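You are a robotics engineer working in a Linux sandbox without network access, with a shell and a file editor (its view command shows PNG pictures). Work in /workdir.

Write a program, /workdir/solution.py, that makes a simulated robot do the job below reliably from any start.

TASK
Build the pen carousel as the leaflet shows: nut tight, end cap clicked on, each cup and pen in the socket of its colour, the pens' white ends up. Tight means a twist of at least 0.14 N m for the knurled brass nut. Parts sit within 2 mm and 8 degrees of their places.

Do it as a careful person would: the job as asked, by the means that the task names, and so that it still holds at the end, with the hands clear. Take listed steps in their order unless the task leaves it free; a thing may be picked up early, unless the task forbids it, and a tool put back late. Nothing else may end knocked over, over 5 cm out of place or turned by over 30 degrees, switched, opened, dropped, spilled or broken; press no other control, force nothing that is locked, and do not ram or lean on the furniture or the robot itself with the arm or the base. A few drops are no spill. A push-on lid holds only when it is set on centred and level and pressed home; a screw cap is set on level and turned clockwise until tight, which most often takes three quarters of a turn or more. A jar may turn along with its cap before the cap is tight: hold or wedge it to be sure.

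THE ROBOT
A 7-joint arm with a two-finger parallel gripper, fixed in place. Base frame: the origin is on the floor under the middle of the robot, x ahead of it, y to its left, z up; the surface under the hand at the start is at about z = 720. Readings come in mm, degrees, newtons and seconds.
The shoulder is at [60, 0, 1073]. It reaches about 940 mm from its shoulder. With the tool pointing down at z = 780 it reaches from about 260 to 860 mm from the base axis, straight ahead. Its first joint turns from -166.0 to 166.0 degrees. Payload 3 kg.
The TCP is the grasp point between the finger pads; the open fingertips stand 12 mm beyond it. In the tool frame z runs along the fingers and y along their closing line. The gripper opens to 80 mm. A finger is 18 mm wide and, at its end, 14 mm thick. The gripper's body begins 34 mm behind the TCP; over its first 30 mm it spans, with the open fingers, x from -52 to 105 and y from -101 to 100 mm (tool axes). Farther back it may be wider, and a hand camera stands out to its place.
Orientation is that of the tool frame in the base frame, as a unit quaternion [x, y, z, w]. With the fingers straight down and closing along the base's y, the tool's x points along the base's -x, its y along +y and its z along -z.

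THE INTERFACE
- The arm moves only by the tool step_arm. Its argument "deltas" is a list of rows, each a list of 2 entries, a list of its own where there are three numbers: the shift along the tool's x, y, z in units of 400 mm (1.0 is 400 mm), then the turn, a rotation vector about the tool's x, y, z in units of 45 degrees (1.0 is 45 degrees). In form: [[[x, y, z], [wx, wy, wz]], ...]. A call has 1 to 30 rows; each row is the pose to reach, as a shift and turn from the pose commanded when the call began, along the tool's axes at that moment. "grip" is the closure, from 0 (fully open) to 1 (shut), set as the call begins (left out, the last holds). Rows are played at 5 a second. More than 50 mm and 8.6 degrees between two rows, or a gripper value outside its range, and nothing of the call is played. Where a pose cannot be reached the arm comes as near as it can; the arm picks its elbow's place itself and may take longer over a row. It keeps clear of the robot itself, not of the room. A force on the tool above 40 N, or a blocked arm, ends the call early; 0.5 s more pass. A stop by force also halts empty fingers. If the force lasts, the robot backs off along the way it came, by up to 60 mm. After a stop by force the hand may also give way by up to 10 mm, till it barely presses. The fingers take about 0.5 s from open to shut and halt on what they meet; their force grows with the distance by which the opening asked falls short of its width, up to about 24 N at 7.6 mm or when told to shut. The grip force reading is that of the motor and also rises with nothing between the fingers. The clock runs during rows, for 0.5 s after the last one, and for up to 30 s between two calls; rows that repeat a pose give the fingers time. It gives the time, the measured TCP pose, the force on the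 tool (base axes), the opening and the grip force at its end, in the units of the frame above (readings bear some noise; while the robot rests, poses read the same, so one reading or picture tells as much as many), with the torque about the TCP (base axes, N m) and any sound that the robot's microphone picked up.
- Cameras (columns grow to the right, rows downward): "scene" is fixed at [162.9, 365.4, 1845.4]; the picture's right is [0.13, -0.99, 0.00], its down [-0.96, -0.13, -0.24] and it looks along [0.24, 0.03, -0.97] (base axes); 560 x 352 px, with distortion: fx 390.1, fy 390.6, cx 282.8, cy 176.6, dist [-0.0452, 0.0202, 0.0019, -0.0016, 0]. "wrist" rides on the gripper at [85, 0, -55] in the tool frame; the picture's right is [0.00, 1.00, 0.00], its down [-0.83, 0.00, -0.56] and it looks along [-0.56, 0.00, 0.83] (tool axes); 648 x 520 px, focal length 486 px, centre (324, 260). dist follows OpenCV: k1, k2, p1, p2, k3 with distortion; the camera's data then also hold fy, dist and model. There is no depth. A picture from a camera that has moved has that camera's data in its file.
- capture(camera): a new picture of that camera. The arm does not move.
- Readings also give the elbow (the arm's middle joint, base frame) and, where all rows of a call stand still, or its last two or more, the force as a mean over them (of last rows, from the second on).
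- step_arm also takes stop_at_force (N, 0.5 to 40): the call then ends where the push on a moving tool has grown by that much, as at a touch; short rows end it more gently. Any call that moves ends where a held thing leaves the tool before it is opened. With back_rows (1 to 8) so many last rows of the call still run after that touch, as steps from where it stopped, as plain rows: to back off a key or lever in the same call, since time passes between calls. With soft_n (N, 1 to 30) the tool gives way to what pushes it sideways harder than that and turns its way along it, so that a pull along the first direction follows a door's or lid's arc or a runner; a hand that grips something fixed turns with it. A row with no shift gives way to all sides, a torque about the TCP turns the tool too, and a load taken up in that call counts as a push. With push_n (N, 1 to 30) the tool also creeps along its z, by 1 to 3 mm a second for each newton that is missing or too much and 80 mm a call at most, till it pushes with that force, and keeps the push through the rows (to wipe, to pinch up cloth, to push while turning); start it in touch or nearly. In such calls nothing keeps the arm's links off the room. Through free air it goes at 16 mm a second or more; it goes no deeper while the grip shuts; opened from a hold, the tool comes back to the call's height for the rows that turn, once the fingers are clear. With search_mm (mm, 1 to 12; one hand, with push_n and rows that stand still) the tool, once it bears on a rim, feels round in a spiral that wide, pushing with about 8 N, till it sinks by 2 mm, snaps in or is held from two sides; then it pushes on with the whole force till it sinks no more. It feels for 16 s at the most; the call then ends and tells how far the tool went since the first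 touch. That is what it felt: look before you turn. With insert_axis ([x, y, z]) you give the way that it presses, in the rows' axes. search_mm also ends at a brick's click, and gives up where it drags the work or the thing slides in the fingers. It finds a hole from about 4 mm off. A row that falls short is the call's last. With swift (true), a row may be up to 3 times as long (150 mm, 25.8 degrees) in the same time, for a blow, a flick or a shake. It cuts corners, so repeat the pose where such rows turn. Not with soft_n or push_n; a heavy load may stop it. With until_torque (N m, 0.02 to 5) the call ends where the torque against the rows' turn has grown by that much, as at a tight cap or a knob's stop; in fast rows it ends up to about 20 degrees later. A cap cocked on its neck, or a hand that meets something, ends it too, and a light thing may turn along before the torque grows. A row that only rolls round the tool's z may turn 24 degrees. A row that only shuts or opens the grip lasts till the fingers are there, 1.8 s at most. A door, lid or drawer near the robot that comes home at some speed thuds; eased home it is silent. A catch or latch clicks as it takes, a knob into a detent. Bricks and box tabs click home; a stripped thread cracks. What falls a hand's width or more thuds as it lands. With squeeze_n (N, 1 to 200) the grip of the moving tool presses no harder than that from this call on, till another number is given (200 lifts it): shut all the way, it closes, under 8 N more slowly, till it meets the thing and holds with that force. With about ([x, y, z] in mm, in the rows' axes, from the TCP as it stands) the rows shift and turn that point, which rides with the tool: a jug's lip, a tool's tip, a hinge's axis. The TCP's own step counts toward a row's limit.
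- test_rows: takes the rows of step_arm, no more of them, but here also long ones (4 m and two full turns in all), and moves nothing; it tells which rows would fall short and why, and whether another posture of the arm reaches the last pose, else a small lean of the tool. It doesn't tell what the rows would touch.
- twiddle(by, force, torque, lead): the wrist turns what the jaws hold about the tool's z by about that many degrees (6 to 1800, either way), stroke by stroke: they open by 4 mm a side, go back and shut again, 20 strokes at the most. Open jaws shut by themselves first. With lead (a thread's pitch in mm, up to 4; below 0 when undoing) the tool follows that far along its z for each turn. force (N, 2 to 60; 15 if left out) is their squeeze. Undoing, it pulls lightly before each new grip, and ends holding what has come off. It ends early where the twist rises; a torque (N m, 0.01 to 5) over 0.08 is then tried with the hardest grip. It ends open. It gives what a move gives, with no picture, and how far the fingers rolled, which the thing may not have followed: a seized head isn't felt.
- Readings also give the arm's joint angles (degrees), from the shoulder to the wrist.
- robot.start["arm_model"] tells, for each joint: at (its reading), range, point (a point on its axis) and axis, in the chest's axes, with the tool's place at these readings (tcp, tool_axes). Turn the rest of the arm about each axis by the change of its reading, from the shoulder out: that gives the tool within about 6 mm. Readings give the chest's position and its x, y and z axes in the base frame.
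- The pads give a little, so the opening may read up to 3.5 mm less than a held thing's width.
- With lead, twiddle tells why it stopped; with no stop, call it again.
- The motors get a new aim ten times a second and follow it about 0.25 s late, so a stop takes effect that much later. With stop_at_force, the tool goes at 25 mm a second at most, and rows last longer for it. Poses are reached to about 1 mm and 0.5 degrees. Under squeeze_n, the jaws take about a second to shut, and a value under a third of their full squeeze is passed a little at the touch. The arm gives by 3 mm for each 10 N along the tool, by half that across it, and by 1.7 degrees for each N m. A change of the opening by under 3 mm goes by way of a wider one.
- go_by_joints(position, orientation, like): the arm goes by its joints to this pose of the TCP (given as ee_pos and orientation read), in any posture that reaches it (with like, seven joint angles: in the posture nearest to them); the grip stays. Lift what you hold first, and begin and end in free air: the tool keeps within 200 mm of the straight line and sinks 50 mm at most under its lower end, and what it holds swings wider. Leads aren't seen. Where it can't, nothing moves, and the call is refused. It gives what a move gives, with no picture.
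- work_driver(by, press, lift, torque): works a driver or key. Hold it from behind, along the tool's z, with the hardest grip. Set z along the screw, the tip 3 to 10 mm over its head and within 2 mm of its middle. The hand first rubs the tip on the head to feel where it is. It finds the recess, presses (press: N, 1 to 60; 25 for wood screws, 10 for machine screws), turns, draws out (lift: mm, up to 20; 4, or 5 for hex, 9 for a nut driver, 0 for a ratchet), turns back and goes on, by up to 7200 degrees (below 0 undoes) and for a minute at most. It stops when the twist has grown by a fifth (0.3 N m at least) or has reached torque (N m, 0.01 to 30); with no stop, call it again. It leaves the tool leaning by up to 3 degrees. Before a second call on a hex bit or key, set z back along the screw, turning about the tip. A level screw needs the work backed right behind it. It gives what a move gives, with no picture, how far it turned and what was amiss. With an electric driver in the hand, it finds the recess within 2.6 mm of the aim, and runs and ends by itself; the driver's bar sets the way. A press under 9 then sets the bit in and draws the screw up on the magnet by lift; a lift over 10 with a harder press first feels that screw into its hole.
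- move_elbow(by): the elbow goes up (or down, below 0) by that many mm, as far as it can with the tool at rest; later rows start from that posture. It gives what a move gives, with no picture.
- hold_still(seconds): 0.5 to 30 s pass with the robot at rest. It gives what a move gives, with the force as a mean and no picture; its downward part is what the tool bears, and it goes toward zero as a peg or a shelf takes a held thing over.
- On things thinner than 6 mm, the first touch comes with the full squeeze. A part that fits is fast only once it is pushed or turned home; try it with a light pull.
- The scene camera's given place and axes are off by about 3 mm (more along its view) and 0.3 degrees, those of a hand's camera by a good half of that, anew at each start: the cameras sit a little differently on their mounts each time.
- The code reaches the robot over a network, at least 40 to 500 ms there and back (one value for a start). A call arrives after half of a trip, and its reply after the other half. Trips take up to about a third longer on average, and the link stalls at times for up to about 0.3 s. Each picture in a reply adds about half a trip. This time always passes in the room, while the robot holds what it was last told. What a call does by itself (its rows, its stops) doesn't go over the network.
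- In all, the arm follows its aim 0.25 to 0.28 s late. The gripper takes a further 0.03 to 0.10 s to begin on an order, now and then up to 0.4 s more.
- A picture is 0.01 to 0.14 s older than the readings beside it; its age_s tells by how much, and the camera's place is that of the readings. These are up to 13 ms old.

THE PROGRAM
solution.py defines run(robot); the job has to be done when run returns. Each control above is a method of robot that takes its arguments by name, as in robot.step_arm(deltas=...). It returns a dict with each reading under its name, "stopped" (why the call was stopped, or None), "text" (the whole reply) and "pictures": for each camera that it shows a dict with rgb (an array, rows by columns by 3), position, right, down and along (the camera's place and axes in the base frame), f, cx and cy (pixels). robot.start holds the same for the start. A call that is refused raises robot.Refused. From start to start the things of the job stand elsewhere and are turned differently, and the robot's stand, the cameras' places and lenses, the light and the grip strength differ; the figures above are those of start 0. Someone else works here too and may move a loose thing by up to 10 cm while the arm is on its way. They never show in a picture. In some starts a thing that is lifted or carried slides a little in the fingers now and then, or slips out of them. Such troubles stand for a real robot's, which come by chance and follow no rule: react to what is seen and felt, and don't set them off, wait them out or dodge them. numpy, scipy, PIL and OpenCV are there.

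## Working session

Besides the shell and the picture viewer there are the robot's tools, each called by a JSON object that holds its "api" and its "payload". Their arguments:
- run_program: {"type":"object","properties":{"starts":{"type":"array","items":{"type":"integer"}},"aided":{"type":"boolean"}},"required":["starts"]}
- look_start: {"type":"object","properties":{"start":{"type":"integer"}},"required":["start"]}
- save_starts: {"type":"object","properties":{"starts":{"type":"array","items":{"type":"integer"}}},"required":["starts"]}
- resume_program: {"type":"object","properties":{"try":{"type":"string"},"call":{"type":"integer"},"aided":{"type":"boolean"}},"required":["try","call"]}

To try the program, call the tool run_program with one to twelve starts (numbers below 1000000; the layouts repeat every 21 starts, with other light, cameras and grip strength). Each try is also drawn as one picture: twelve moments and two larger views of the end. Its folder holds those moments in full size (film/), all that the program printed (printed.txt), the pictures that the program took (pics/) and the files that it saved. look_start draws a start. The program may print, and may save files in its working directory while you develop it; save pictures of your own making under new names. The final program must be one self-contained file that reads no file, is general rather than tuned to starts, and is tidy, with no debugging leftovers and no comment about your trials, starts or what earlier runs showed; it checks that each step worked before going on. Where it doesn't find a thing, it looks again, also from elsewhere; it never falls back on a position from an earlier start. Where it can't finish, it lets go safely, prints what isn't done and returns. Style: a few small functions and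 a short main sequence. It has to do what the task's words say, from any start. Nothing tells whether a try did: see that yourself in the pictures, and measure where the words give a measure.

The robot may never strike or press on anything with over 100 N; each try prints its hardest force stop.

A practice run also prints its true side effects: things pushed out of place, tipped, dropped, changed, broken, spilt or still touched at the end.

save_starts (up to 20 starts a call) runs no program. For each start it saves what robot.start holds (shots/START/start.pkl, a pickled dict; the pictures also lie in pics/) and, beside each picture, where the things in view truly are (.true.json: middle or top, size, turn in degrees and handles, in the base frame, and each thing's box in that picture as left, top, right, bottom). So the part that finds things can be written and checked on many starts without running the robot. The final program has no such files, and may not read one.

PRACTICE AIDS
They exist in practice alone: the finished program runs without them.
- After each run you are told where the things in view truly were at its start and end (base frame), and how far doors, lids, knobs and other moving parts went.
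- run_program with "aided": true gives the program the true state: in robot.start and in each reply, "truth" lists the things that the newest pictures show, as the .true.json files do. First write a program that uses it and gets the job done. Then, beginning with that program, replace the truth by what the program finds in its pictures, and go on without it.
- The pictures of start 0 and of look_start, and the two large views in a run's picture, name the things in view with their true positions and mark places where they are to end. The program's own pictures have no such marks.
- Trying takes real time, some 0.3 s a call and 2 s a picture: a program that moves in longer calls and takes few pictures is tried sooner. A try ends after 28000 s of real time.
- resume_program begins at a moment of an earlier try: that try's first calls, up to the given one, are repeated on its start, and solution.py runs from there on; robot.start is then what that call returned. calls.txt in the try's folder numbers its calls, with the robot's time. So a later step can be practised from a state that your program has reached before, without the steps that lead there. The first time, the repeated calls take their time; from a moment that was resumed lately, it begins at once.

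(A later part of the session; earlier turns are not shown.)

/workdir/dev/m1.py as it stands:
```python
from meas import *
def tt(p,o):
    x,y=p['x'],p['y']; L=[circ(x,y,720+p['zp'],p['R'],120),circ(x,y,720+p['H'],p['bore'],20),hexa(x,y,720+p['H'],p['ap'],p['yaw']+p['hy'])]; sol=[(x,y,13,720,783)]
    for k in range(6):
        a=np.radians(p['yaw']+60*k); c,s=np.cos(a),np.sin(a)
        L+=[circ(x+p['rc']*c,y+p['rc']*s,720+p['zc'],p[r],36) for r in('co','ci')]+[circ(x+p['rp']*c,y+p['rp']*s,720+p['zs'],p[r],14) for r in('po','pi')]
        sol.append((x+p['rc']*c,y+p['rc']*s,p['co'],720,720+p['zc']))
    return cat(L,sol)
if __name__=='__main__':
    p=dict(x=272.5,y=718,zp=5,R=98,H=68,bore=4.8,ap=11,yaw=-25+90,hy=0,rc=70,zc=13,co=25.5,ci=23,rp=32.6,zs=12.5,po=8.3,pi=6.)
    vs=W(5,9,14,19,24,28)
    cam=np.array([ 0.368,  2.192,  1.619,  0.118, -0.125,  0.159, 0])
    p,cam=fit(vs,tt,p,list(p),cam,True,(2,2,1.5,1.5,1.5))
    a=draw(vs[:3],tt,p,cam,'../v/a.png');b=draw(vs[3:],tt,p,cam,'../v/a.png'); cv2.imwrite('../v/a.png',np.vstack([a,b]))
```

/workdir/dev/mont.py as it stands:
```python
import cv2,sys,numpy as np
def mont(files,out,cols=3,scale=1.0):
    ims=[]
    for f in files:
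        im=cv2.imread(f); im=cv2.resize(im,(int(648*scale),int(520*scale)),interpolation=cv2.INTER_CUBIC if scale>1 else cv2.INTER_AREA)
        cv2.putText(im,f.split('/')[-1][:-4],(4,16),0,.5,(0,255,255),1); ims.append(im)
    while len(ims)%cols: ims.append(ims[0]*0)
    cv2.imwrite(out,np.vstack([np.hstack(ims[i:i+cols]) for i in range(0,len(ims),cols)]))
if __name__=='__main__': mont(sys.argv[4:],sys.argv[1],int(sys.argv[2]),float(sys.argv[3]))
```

```bash
cd /workdir; ls; ls dev; ls runs* 2>/dev/null | head -50; cat dev/base0.py; cat dev/ex.py; cat dev/e9.py; cat dev/last.sh
```

```text
dev
pics
runs
shots
solution.py
start0
v
base0.py
e1.py
e2.py
e3.py
e4.py
e5.py
e6.py
e7.py
e8.py
e9.py
ex.py
last.sh
m1.py
m2.py
meas.py
mont.py
002_start0
003_start0
004_start0
005_start0
006_start0
007_start0
008_start0
009_start0
010_start0
011_start0
011_start1
011_start10
011_start11
011_start2
011_start3
011_start4
011_start5
011_start6
011_start7
011_start8
011_start9
import numpy as np, cv2, pickle
from scipy.spatial.transform import Rotation as Rot
TABLE=720.
CAM_P=np.array([85.,0,-55]); 
def down(yaw, tilt=0.):
    return (Rot.from_euler('z',yaw,degrees=True)*Rot.from_euler('y',tilt,degrees=True)*Rot.from_quat([0,1,0,0])).as_matrix()
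class Arm:
    def __init__(s,robot):
        s.r=robot; s.take(robot.start); s.n=0
    def take(s,r):
        s.last=r; s.p=np.array(r['ee_pos'],float); s.R=Rot.from_quat(r['orientation']).as_matrix(); return r
    def rows(s,p,R,step=45.,turn=8.):
        d=s.R.T@(np.asarray(p,float)-s.p); w=Rot.from_matrix(s.R.T@R).as_rotvec(degrees=True)
        n=max(1,int(np.ceil(max(np.linalg.norm(d)/step,np.linalg.norm(w)/turn))))
        return [[(d*k/n/400).tolist(),(w*k/n/45).tolist()] for k in range(1,n+1)]
    def go(s,p,R=None,step=45.,turn=8.,**kw):
        R=s.R if R is None else R
        while True:
            rows=s.rows(p,R,step,turn)
            r=s.take(s.r.step_arm(deltas=rows[:30],**kw))
            if r['stopped']: print('STOP',r['stopped'])
            if len(rows)<=30 or r['stopped']: return r
    def shot(s,cam='wrist'):
        r=s.r.capture(camera=cam); print(r.keys(), r['text']) if s.n==0 else 0; s.n+=1; return r['pictures'][cam]
    def look(s,target,dist,yaw,pitch):
        # pitch: camera's lean from straight down
        R=down(yaw,34.2-pitch)
        along=R@np.array([-.562,0,.827])
        s.go(np.asarray(target)-along*dist-R@CAM_P,R)
        return s.shot()
def ray(c,uv):
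    uv=np.asarray(uv,float).reshape(-1,1,2)
    K=np.array([[c['f'],0,c['cx']],[0,c.get('fy',c['f']),c['cy']],[0,0,1]])
    n=cv2.undistortPoints(uv,K,np.asarray(c.get('dist',np.zeros(5)),float)).reshape(-1,2)
    return n[:,:1]*np.asarray(c['right'])+n[:,1:]*np.asarray(c['down'])+np.asarray(c['along'])
def onplane(c,uv,z):
    d=ray(c,uv); o=np.asarray(c['position']); return o+d*((z-o[2])/d[:,2:])
Z=[[0,0,0],[0,0,0]]
class X(Arm):
    def rep(a,tag):
        r=a.last; extra=[l for l in r['text'].split('\n') if l.split(':')[0] not in('clock','ee_pos','orientation','ft_force','ft_torque','gripper_width','gripper_force','joint angles','elbow','chest position','chest axes','stops so far',"joints allow a turn about the tool's z of")]
        print(tag,r['ee_pos'],'F',r['ft_force'],'T',r['ft_torque'],'w',r['gripper_width'],r['gripper_force'],'|'.join(extra)[:260].replace('the force on the tool changed by as much as was asked; the commanded pose now lies on the row\'s line, as far along as the tool got','touch'))
    def call(a,tag,rows,**kw):
        a.take(a.r.step_arm(deltas=rows,**kw)); a.rep(tag); return a.last
    def to(a,p,R,**kw):
        a.go(p,R,**kw)
        for i in range(4):
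            if np.linalg.norm((a.p-p)[:2])<.45 and abs(a.p[2]-p[2])<.8: break
            a.go(p,R)
    def sink(a,tag,d,step=1.5,**kw):
        n=min(30,int(np.ceil(abs(d)/step)))
        return a.call(tag,[[[0,0,d*k/n/400],[0,0,0]] for k in range(1,n+1)],**kw)
    def pick(a,xy,z,yaw,w,hi=900):
        R=down(yaw); a.go([*a.p[:2],hi]); a.go([*xy,hi],R,grip=max(0,1-(w+16)/80)); a.to(np.array([*xy,z+20]),R); a.to(np.array([*xy,z]),R,step=8)
        a.call('grip',[Z],grip=1); a.g=a.p.copy(); a.go([*xy,hi],R); a.call('lifted',[Z]*3); a.shot()
    def probe(a,xy,z,yaw,offs,depth=8):
        R=down(yaw); a.go([*xy,a.p[2]],R)
        for o in offs:
            p=np.array([*xy,z+4])+R@[o[0],o[1],0]; a.to(p,R); e=np.round(a.R.T@(a.p-[*xy,z]),1)
            a.sink(f' off {e[:2]}',4+depth,1.,stop_at_force=8); print('    sank',round(z-a.p[2],1), 'lat',np.round(a.R.T@(a.p-[*xy,z]),1)[:2])
            a.go(a.p+[0,0,z+4-a.p[2]],step=5)
        a.to(np.array([*xy,z+4]),R)
def run(robot):
    a=X(robot); c=robot.start['pictures']['scene']
    if abs(c['position'][0]-162.9)<.2:
        o=np.array(c['position']); al=np.array(c['along']); P=o+al*420
        z=np.array([.5,.866,0]); z-=al*(z@al); z/=np.linalg.norm(z)
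        for x in (np.cross(al,z),al,-al,-np.cross(al,z)):
            R=np.c_[x,np.cross(z,x),z]
            try:
                a.take(robot.go_by_joints(position=(P+z*70).tolist(),orientation=Rot.from_matrix(R).as_quat().tolist())); a.call('x',[Z]*2,grip=.5); print(a.last['orientation'],a.last['joint angles']); robot.capture(camera='scene')
            except robot.Refused as e: print(e)
        return
    az0=np.degrees(np.arctan2(a.p[1],a.p[0]-60)); azs=[-25,5,35,65,95]
    if az0>35: azs=azs[::-1]
    a.go([*a.p[:2],1120])
    for az in azs:
        u=np.array([np.cos(np.radians(az)),np.sin(np.radians(az)),0]); R=down(az,20)
        a.go(np.array([60,0,1230])+u*410-R@CAM_P,R); a.call('s',[Z]); print(a.last['joint angles']); a.shot()
cd /workdir; r=$(ls -d runs/* | tail -1); echo $r; date; cut -c1-330 $r/printed.txt | head -${1:-100}; f=($(ls $r/pics/*wrist.png)); python3 dev/mont.py v/a.png 4 .75 ${f[@]:${2:-1}:${3:-12}}
```

```bash
cd /workdir; cat dev/meas.py; cat dev/m2.py; cat dev/mont.py
```

```text
import numpy as np, cv2, json, glob
from scipy.spatial.transform import Rotation as Rot
from scipy.optimize import least_squares
class V:
    def __init__(s,f):
        s.name=f; c=json.load(open(f[:-4]+'.json')); s.bgr=cv2.imread(f)
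        s.img=cv2.GaussianBlur(s.bgr.astype(np.float32),(0,0),.7)
        s.o0=np.array(c['position']); A=np.array([c['right'],c['down'],c['along']]); u,_,vt=np.linalg.svd(A); s.A0=u@vt; s.f0=c['f']; s.c=np.array([c['cx'],c['cy']]); s.set(np.zeros(7))
    def set(s,e):
        s.o=s.o0+s.A0.T@e[:3]; s.A=Rot.from_rotvec(e[3:6],degrees=True).as_matrix()@s.A0; s.f=s.f0*(1+e[6]/100)
    def proj(s,P):
        q=(P-s.o)@s.A.T; return s.f*q[:,:2]/np.maximum(q[:,2:],1)+s.c
def circ(x,y,z,r,n=48):
    a=np.arange(n)*2*np.pi/n; c,s=np.cos(a),np.sin(a)
    return np.c_[x+r*c,y+r*s,z+0*a],np.c_[-s,c,0*a]
def side(x,y,r,z0,z1,o,n=8):
    d=np.hypot(o[0]-x,o[1]-y); a0=np.arctan2(o[1]-y,o[0]-x); da=np.arccos(min(r/d,1)); z=np.linspace(z0,z1,n)
    P=np.vstack([np.c_[x+r*np.cos(a0+s*da)+0*z,y+r*np.sin(a0+s*da)+0*z,z] for s in(-1,1)]); return P,np.tile([0,0,1.],(len(P),1))
def dome(x,y,r,z0,h,o,n=24):
    c=np.array([x,y,z0]); S=np.array([r,r,h]); q=(o-c)/S; d=np.linalg.norm(q); w=q/d; u=np.cross(w,[0,0,1.]); u/=np.linalg.norm(u); v=np.cross(u,w)
    a=np.linspace(0.05,np.pi-.05,n)[:,None]; P=w/d+np.sqrt(1-1/d/d)*(u*np.cos(a)+v*np.sin(a)); T=-u*np.sin(a)+v*np.cos(a)
    return c+P*S,T*S
def hexa(x,y,z,ap,yaw,n=5):
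    P=[];T=[]
    for k in range(6):
        a=np.radians(yaw+60*k); nn=np.array([np.cos(a),np.sin(a),0]); t=np.array([-nn[1],nn[0],0])
        for s in np.linspace(-.4,.4,n): P.append([x,y,z]+nn*ap+t*s*ap); T.append(t)
    return np.array(P),np.array(T)
def hidden(P,o,solids):
    h=np.zeros(len(P),bool); d=o-P
    for x,y,r,z0,z1 in solids:
        t0=np.clip((z0+.3-P[:,2])/d[:,2],0,1); t1=np.clip((z1-.3-P[:,2])/d[:,2],0,1); w=P[:,:2]-[x,y]
        t=np.clip(-(w*d[:,:2]).sum(1)/(d[:,:2]**2).sum(1),t0,t1)
        h|=(t1>t0)&(np.linalg.norm(w+t[:,None]*d[:,:2],axis=1)<r-.15)
    return h
def edges(v,P,T,R):
    uv=v.proj(P); t=v.proj(P+.1*T)-uv; t/=np.linalg.norm(t,axis=1,keepdims=True)+1e-9; n=np.c_[t[:,1],-t[:,0]]
    s=np.arange(-R-1,R+1.01,.25); pr=0
    for k in(-1,0,1):
        m=(uv[:,None]+s[None,:,None]*n[:,None]+k*t[:,None]).astype(np.float32); pr=pr+cv2.remap(v.img,m[...,0],m[...,1],cv2.INTER_CUBIC)/3
    g=np.linalg.norm(pr[:,4:]-pr[:,:-4],axis=2); s=s[2:-2]
    pk=(g[:,1:-1]>=g[:,:-2])&(g[:,1:-1]>g[:,2:]); sc=pk*g[:,1:-1]*np.exp(-.5*(s[1:-1]/R)**2); i=sc.argmax(1)+1; j=np.arange(len(P))
    a,b,c=g[j,i-1],g[j,i],g[j,i+1]; off=s[i]+.25*.5*(a-c)/np.minimum(a-2*b+c,-1e-6)
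    ok=(sc.max(1)>5)&(uv[:,0]>6)&(uv[:,0]<642)&(uv[:,1]>6)&(uv[:,1]<514)&~((uv[:,1]>378)&(abs(uv[:,0]-322)>178))
    return uv+off[:,None]*n,n,ok
def fit(views,model,p,free,cam,freecam=False,Rs=(5,3,2,1.5,1.5)):
    p=dict(p)
    for R in Rs:
        obs=[]
        for v in views:
            v.set(cam); P,T,sol=model(p,v.o); q,n,ok=edges(v,P,T,R); ok&=~hidden(P,v.o,sol); obs.append((q,n,ok))
        def res(x):
            pp=dict(p,**dict(zip(free,x))); e=x[len(free):] if freecam else cam; out=[]
            for v,(q,n,ok) in zip(views,obs):
                v.set(e); out.append(((v.proj(model(pp,v.o)[0])-q)*n).sum(1)[ok])
            return np.concatenate(out+[(x-x0)*.05])
        x=np.r_[[p[k] for k in free],cam if freecam else []]
        x0=x.copy(); s=least_squares(res,x,loss='cauchy',f_scale=R/4,max_nfev=5,x_scale='jac'); p.update(zip(free,s.x))
        if freecam: cam=s.x[len(free):]
    print({k:round(float(p[k]),2) for k in free},'cam',np.round(cam,3),'mad',np.median(abs(s.fun)).round(3),len(s.fun))
    return p,cam
def draw(views,model,p,cam,out,Z=3):
    tiles=[]
    for v in views:
        v.set(cam); P,T,sol=model(p,v.o); uv=v.proj(P)[~hidden(P,v.o,sol)]
        c=(uv.min(0)+uv.max(0))/2; h=np.ptp(uv,axis=0).max()/2+10; k=300/h
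        M=np.array([[k,0,300-k*c[0]],[0,k,300-k*c[1]]]); im=cv2.warpAffine(v.bgr,M,(600,600),flags=cv2.INTER_CUBIC)
        for q in uv: cv2.circle(im,tuple(np.round((k*(q-c)+300)*16).astype(int)),16,(0,255,0),-1,cv2.LINE_AA,4)
        tiles.append(im)
    cv2.imwrite(out,np.hstack(tiles)); return np.hstack(tiles)
def cat(L,sol): return np.vstack([l[0] for l in L]),np.vstack([l[1] for l in L]),sol
def W(*n,run='004_start0'): return [V(f'/workdir/runs/{run}/pics/{i:03d}_wrist.png') for i in n]
from meas import *
from m1 import tt
cam=np.array([ 0.368,  2.192,  1.619,  0.118, -0.125,  0.159, 0])
cam=np.array([ 0.188,  2.061,  1.698,  0.14,  -0.172,  0.238, -0.255])
p={'x': 273.02, 'y': 717.95, 'zp': 4.29, 'R': 97.87, 'H': 66.98, 'bore': 4.38, 'ap': 10.18, 'yaw': 65.09, 'hy': -0.92, 'rc': 69.96, 'zc': 12.99, 'co': 25.34, 'ci': 23.38, 'rp': 32.64, 'zs': 12.61, 'po': 8.29, 'pi': 5.48}
for v in W(5,9,14,19,24,28): fit([v],tt,p,['x','y','yaw'],cam,False,(2,1.5))
T=[]
def foot(p,o):
    x,y=p['x'],p['y']; return cat([circ(x,y,720+p['h'],p['R'],90),side(x,y,p['r'],735,815,o,20),side(x,y,p['r2'],822,845,o,8),circ(x,y,720+p['H'],p['r3'],16)],[(x,y,4,720,846)])
vs=W(33,38,43,48); q,_=fit(vs,foot,dict(x=414.5,y=559,h=8,R=70,r=4,r2=4,H=128,r3=3.5),['x','y','h','R','r','r2','H','r3'],cam,Rs=(3,2,1.5)); T.append(draw(vs[1:],foot,q,cam,'../v/a.png'))
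def ring(p,o):
    x,y=p['x'],p['y']; L=[circ(x,y,720+p['h'],p['R'],60),circ(x,y,720+p['H'],p['r'],30),hexa(x,y,720+p['H'],p['ap'],p['yaw']+p['hy'])]
    for k in range(6):
        a=np.radians(p['yaw']+60*k); L.append(circ(x+p['rp']*np.cos(a),y+p['rp']*np.sin(a),720+p['h'],p['ph'],16))
    return cat(L,[(x,y,p['r'],720,720+p['H'])])
vs=W(53,58,63,68)+W(56,run='003_start0'); p=dict(x=378.5,y=369,h=5,R=43.8,H=16,r=16,ap=11.3,yaw=-91+90,hy=0,rp=32.6,ph=6.3); q,_=fit(vs,ring,p,list(p),cam,Rs=(3,2,1.5)); T.append(draw(vs[1:4],ring,q,cam,'../v/a.png'))
def tube(p,o):
    x,y=p['x'],p['y']; L=[circ(x,y,720+p['H'],p[k],36) for k in p if k[0]=='r']+[side(x,y,p['r0'],722,718+p['H'],o)]
    return cat(L,[])
for vs,p in ((W(53,58,63,92),dict(x=508.5,y=337,H=46,r0=17,r1=13.5)),(W(73,82,33)+W(47,run='003_start0'),dict(x=257.5,y=467,H=10,r0=22,r1=18,r2=9,r3=4.5)),
   (W(87,63,58,53,90),dict(x=528,y=430,H=13,r0=14,r1=4.3)),(W(78,82)+W(47,run='003_start0'),dict(x=180.5,y=554,H=42,r0=22,r1=20)),(W(90,95)+W(70,run='003_start0'),dict(x=753,y=334,H=9,r0=15,r1=4.5))):
    q,_=fit(vs,tube,p,['x','y'],cam,Rs=(8,4,));q,_=fit(vs,tube,q,list(p),cam,Rs=(3,2,1.5)); T.append(draw(vs[:3],tube,q,cam,'../v/a.png'))
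def cap(p,o):
    x,y=p['x'],p['y']; return cat([circ(x,y,720,p['r'],24),side(x,y,p['r'],721,719+p['h'],o,5),dome(x,y,p['r'],720+p['h'],p['d'],o)],[(x,y,p['r'],719,720+p['h']+3)])
vs=W(87,68,53,58,63,38); p=dict(x=454,y=452,r=9,h=15,d=7); q,_=fit(vs,cap,p,['x','y'],cam,Rs=(8,4,));q,_=fit(vs,cap,q,list(p),cam,Rs=(3,2,1.5)); T.append(draw(vs[:3],cap,q,cam,'../v/a.png'))
cv2.imwrite('../v/a.png',cv2.resize(np.hstack([np.vstack(T[:4]),np.vstack(T[4:])]),None,fx=.53,fy=.53,interpolation=cv2.INTER_AREA))
import cv2,sys,numpy as np
def mont(files,out,cols=3,scale=1.0):
    ims=[]
    for f in files:
        im=cv2.imread(f); im=cv2.resize(im,(int(648*scale),int(520*scale)),interpolation=cv2.INTER_CUBIC if scale>1 else cv2.INTER_AREA)
        cv2.putText(im,f.split('/')[-1][:-4],(4,16),0,.5,(0,255,255),1); ims.append(im)
    while len(ims)%cols: ims.append(ims[0]*0)
    cv2.imwrite(out,np.vstack([np.hstack(ims[i:i+cols]) for i in range(0,len(ims),cols)]))
if __name__=='__main__': mont(sys.argv[4:],sys.argv[1],int(sys.argv[2]),float(sys.argv[3]))
```

```bash
cd /workdir; cat runs/011_start0/printed.txt | cut -c1-250; ls runs/011_start0/pics runs/011_start1/pics; python3 - <<'E'
import cv2,glob,numpy as np
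fs=sorted(glob.glob('runs/011_start0/pics/*scene.png'))[1:]
ims=[cv2.resize(cv2.imread(f),None,fx=1.7,fy=1.7,interpolation=cv2.INTER_CUBIC) for f in fs]
while len(ims)<4: ims.append(ims[0]*0)
cv2.imwrite('v/a.png',np.vstack([np.hstack(ims[:2]),np.hstack(ims[2:4])]))
E
```

```text
x [295.1, 439.4, 1447.7] F [-1.0, -0.7, 0.3] T [-0.01, 0.04, 0.01] w 40.0 0.2 mean force: [-0.08, -0.14, -0.09]
[-0.646, 0.098, -0.257, 0.712] [91.7, -36.6, -26.5, 120.8, -142.1, 9.4, 24.7]
x [295.4, 440.1, 1448.1] F [0.1, 0.3, 0.1] T [0.03, 0.02, 0.0] w 40.0 0.0 mean force: [-0.26, 0.15, -0.08]
[-0.39, 0.528, 0.321, 0.683] [100.3, -39.9, -32.4, 122.4, -135.5, 12.8, 103.0]
x [295.6, 439.5, 1447.3] F [0.7, -0.3, -0.2] T [-0.01, 0.01, -0.01] w 40.0 0.0 mean force: [0.11, 0.16, -0.18]
[0.528, 0.388, 0.684, -0.321] [101.9, -40.8, -33.4, 123.0, -134.9, 13.9, -78.6]
x [295.0, 440.0, 1447.5] F [0.2, -0.6, 0.6] T [0.0, 0.01, 0.01] w 40.0 0.0 mean force: [0.19, 0.08, -0.21]
[0.097, 0.646, 0.713, 0.254] [74.8, -32.2, -12.5, 117.0, -161.6, 4.3, -126.4]
runs/011_start0/pics:
000_scene.json
000_scene.png
000_wrist.json
000_wrist.png
004_scene.json
004_scene.png
007_scene.json
007_scene.png
011_scene.json
011_scene.png
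014_scene.json
014_scene.png

runs/011_start1/pics:
000_scene.json
000_scene.png
000_wrist.json
000_wrist.png
005_wrist.json
005_wrist.png
008_wrist.json
008_wrist.png
012_wrist.json
012_wrist.png
015_wrist.json
015_wrist.png
019_wrist.json
019_wrist.png
```

View /workdir/v/a.png

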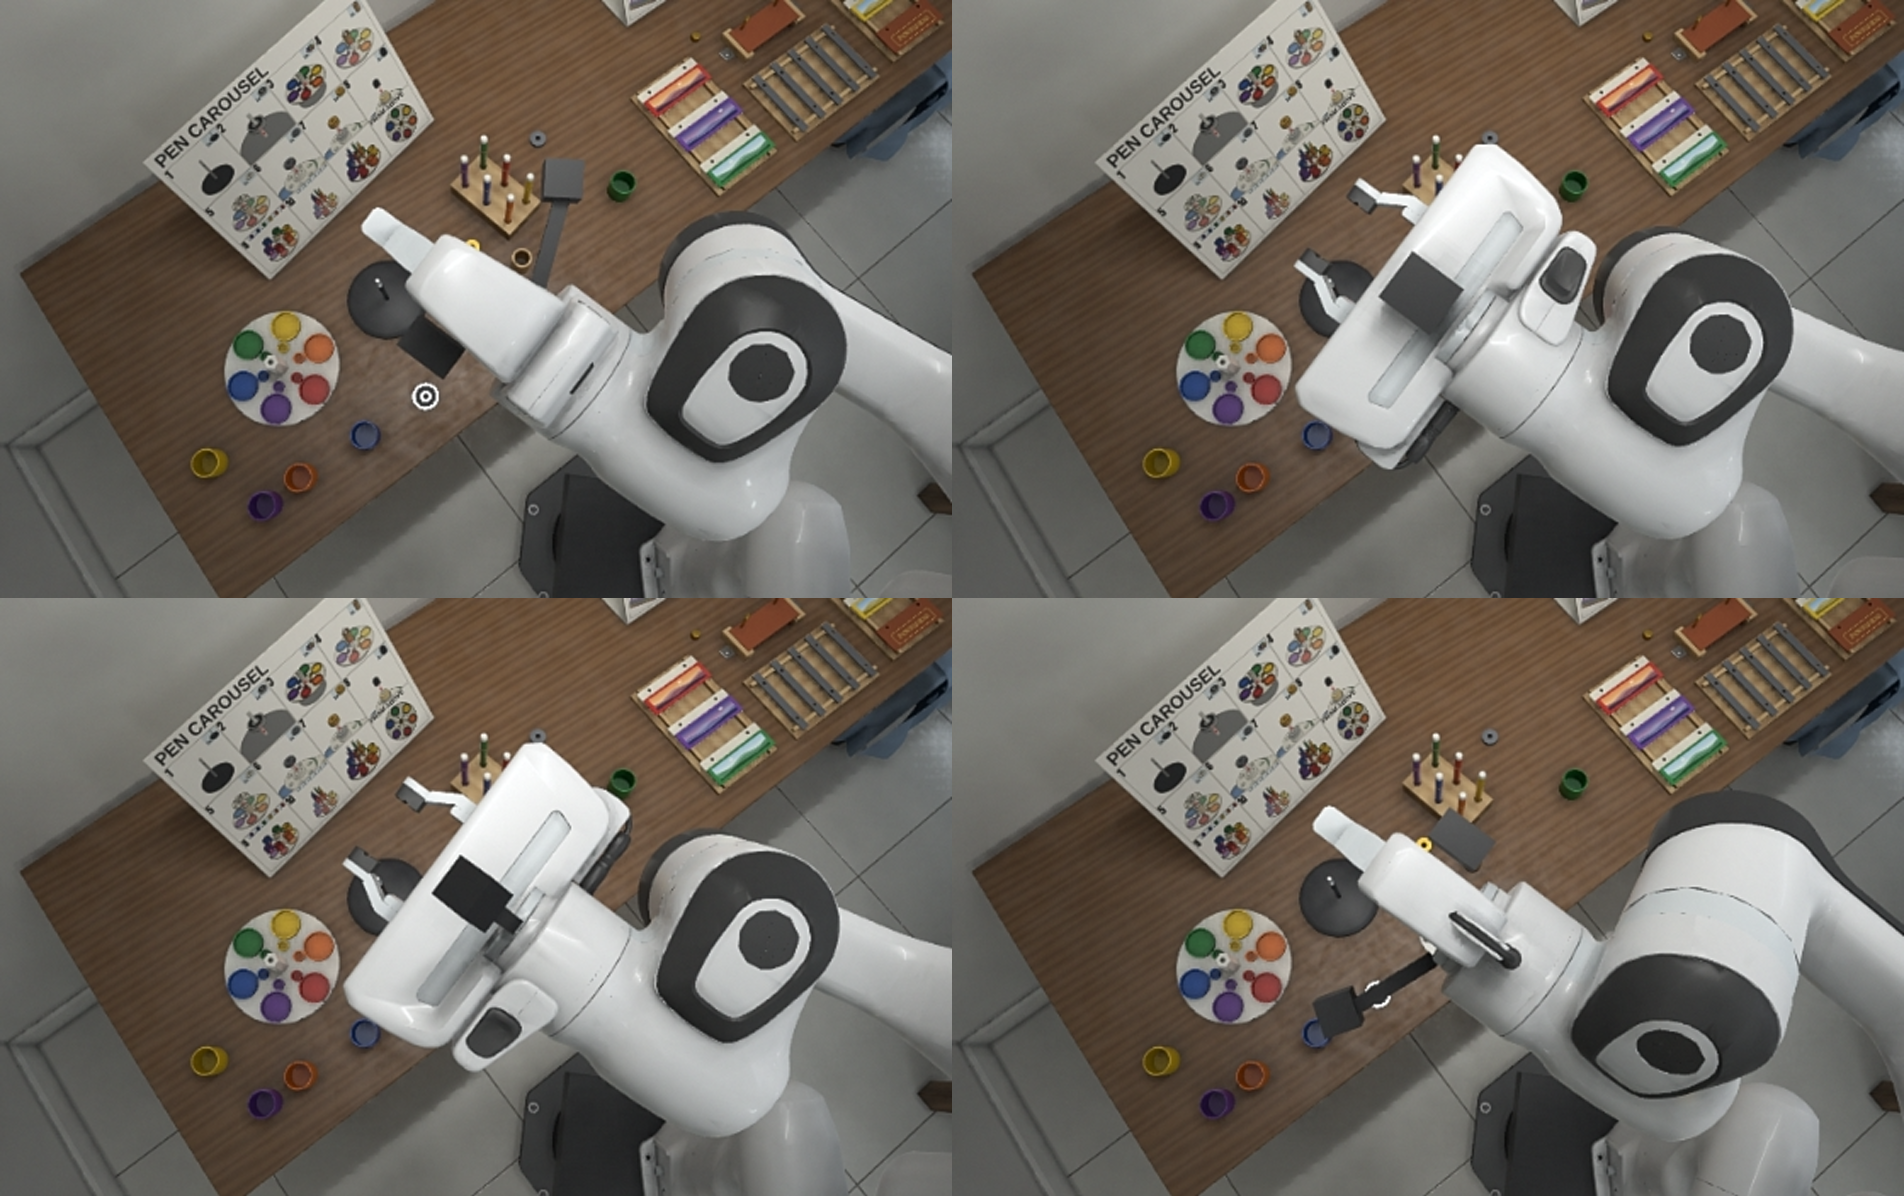

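```bash
cd /workdir; cat > dev/hand.py <<'E'
import cv2,json,numpy as np,glob
from scipy.spatial.transform import Rotation as Rot
fs=sorted(glob.glob('runs/011_start0/pics/*scene.png'))[1:]
P=[[295.1,439.4,1447.7],[295.4,440.1,1448.1],[295.6,439.5,1447.3],[295.0,440.0,1447.5]]
Q=[[-0.646,0.098,-0.257,0.712],[-0.39,0.528,0.321,0.683],[0.528,0.388,0.684,-0.321],[0.097,0.646,0.713,0.254]]
T=[]
for i,(f,p,q) in enumerate(zip(fs,P,Q)):
    c=json.load(open(f[:-4]+'.json')); R=Rot.from_quat(q).as_matrix(); im=cv2.imread(f)
    k=3.2; a=np.arange(-140,140,1/k); z=np.arange(-230,30,1/k); A,Z=np.meshgrid(a,z)
    ax=0 if i in(0,3) else 1
    L=np.zeros(A.shape+(3,)); L[...,ax]=A; L[...,2]=Z
    W=(L.reshape(-1,3)@R.T+p-c['position'])@np.array([c['right'],c['down'],c['along']]).T
    print(i,'cam in tool',np.round(R.T@(np.array(c['position'])-p)))
    uv,_=cv2.projectPoints(W,np.zeros(3),np.zeros(3),np.array([[c['f'],0,c['cx']],[0,c['fy'],c['cy']],[0,0,1]]),np.array(c['dist']))
    uv=uv.reshape(A.shape+(2,)).astype(np.float32); o=cv2.remap(im,uv[...,0],uv[...,1],cv2.INTER_CUBIC)
    for t in range(-140,141,20):
        cv2.line(o,(int((t+140)*k),0),(int((t+140)*k),2000),(0,255,0),1); cv2.putText(o,str(t),(int((t+140)*k),12),0,.4,(0,255,255))
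    for t in range(-220,30,20):
        cv2.line(o,(0,int((t+230)*k)),(2000,int((t+230)*k)),(0,255,0),1); cv2.putText(o,str(t),(0,int((t+230)*k)),0,.4,(0,255,255))
    T.append(o)
cv2.imwrite('v/a.png',np.vstack([np.hstack([T[0],T[3]]),np.hstack([T[1],T[2]])]))
E
python3 dev/hand.py
```

```text
0 cam in tool [   1. -420.  -69.]
1 cam in tool [-419.   -1.  -72.]
2 cam in tool [420.   0. -71.]
3 cam in tool [  1. 420. -69.]
```

View /workdir/v/a.png

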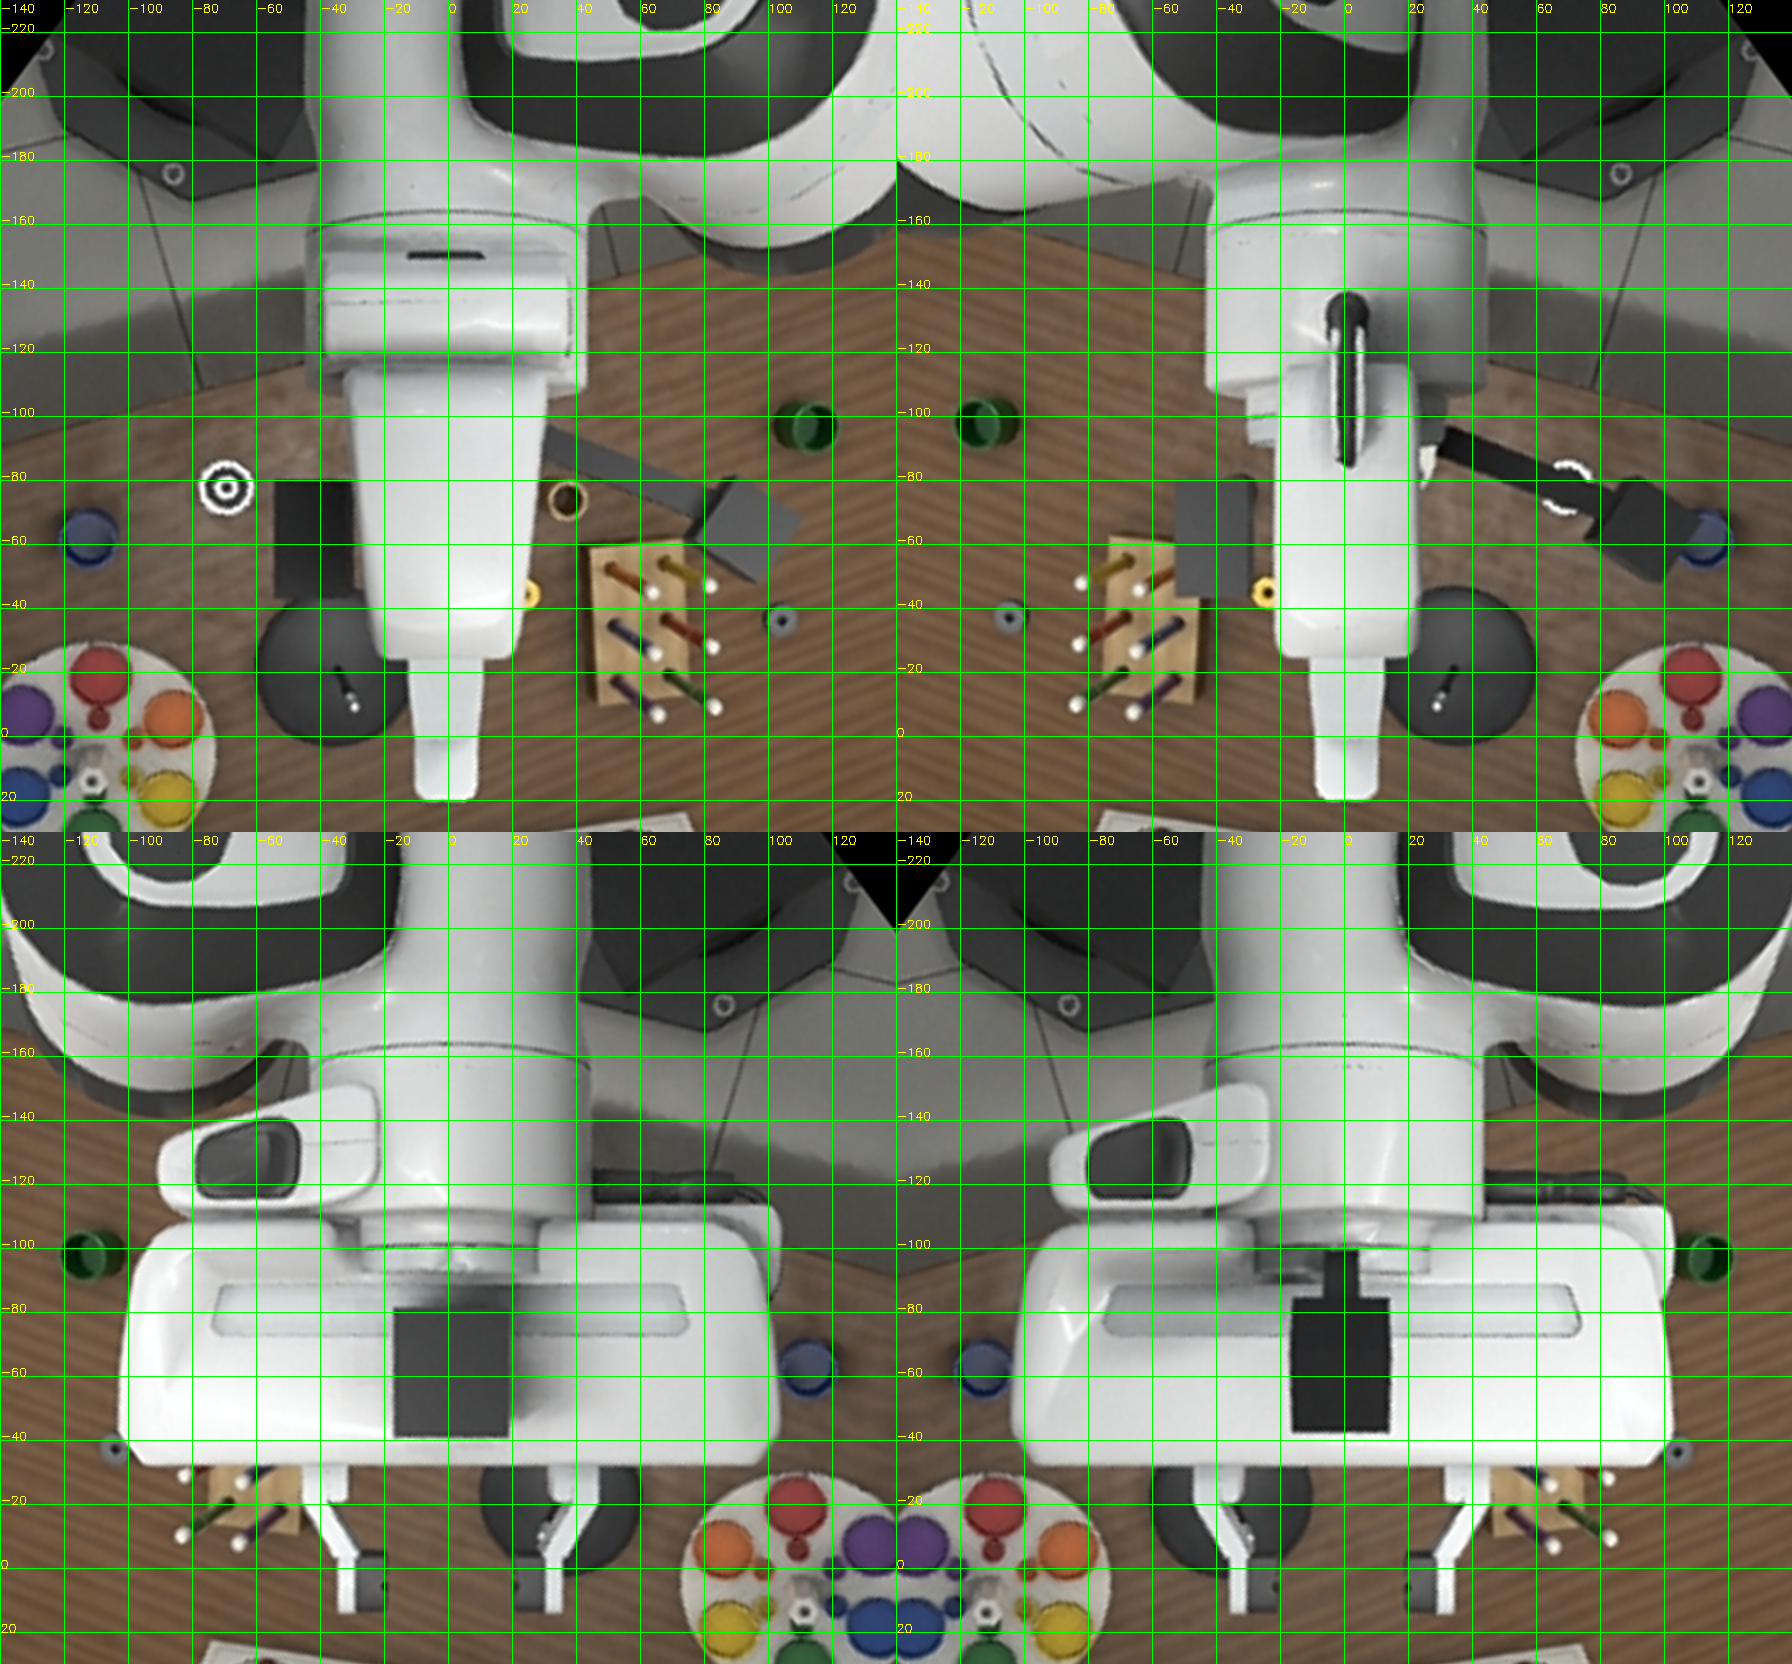

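```bash
cd /workdir; cat runs/011_start1/printed.txt | cut -c1-200; python3 dev/mont.py v/a.png 5 .6 $(ls runs/011_start1/pics/*wrist.png | tail -5) $(ls runs/011_start2/pics/*wrist.png | tail -5) $(ls runs/011_start3/pics/*wrist.png | tail -5) $(ls runs/011_start4/pics/*wrist.png | tail -5)
```

```text
s [18.2, 468.3, 1151.5] F [0.2, 0.2, -0.5] T [0.0, 0.0, 0.0] w 80.2 0.1 mean force: [-0.15, 0.06, 0.34]
[73.2, -3.4, 21.3, 107.7, 0.9, 95.2, -0.9]
dict_keys(['stopped', 'text', 'taken', 'pictures']) taken
s [259.0, 428.7, 1150.2] F [-0.2, -0.2, -0.2] T [0.01, 0.01, 0.04] w 80.2 0.0 mean force: [0.31, 0.06, 0.05]
[56.8, -2.5, 8.1, 107.1, 0.2, 95.4, 0.0]
s [447.7, 267.0, 1149.1] F [0.2, -0.5, -0.6] T [0.0, 0.01, 0.0] w 80.2 0.1 mean force: [0.28, -0.09, -0.14]
[40.7, -2.9, -5.9, 107.8, -0.3, 95.1, -0.3]
s [527.8, 40.0, 1151.4] F [0.2, -1.4, 0.1] T [-0.01, 0.01, 0.02] w 80.2 0.1 mean force: [0.02, -0.09, 0.08]
[24.7, -3.2, -19.2, 107.6, -0.9, 95.6, 0.9]
s [485.6, -196.4, 1145.6] F [-0.1, 0.5, -0.3] T [-0.01, 0.05, -0.01] w 80.2 0.0 mean force: [-0.06, 0.06, 0.04]
[8.9, -4.1, -32.6, 108.9, -1.7, 94.2, 1.8]
```

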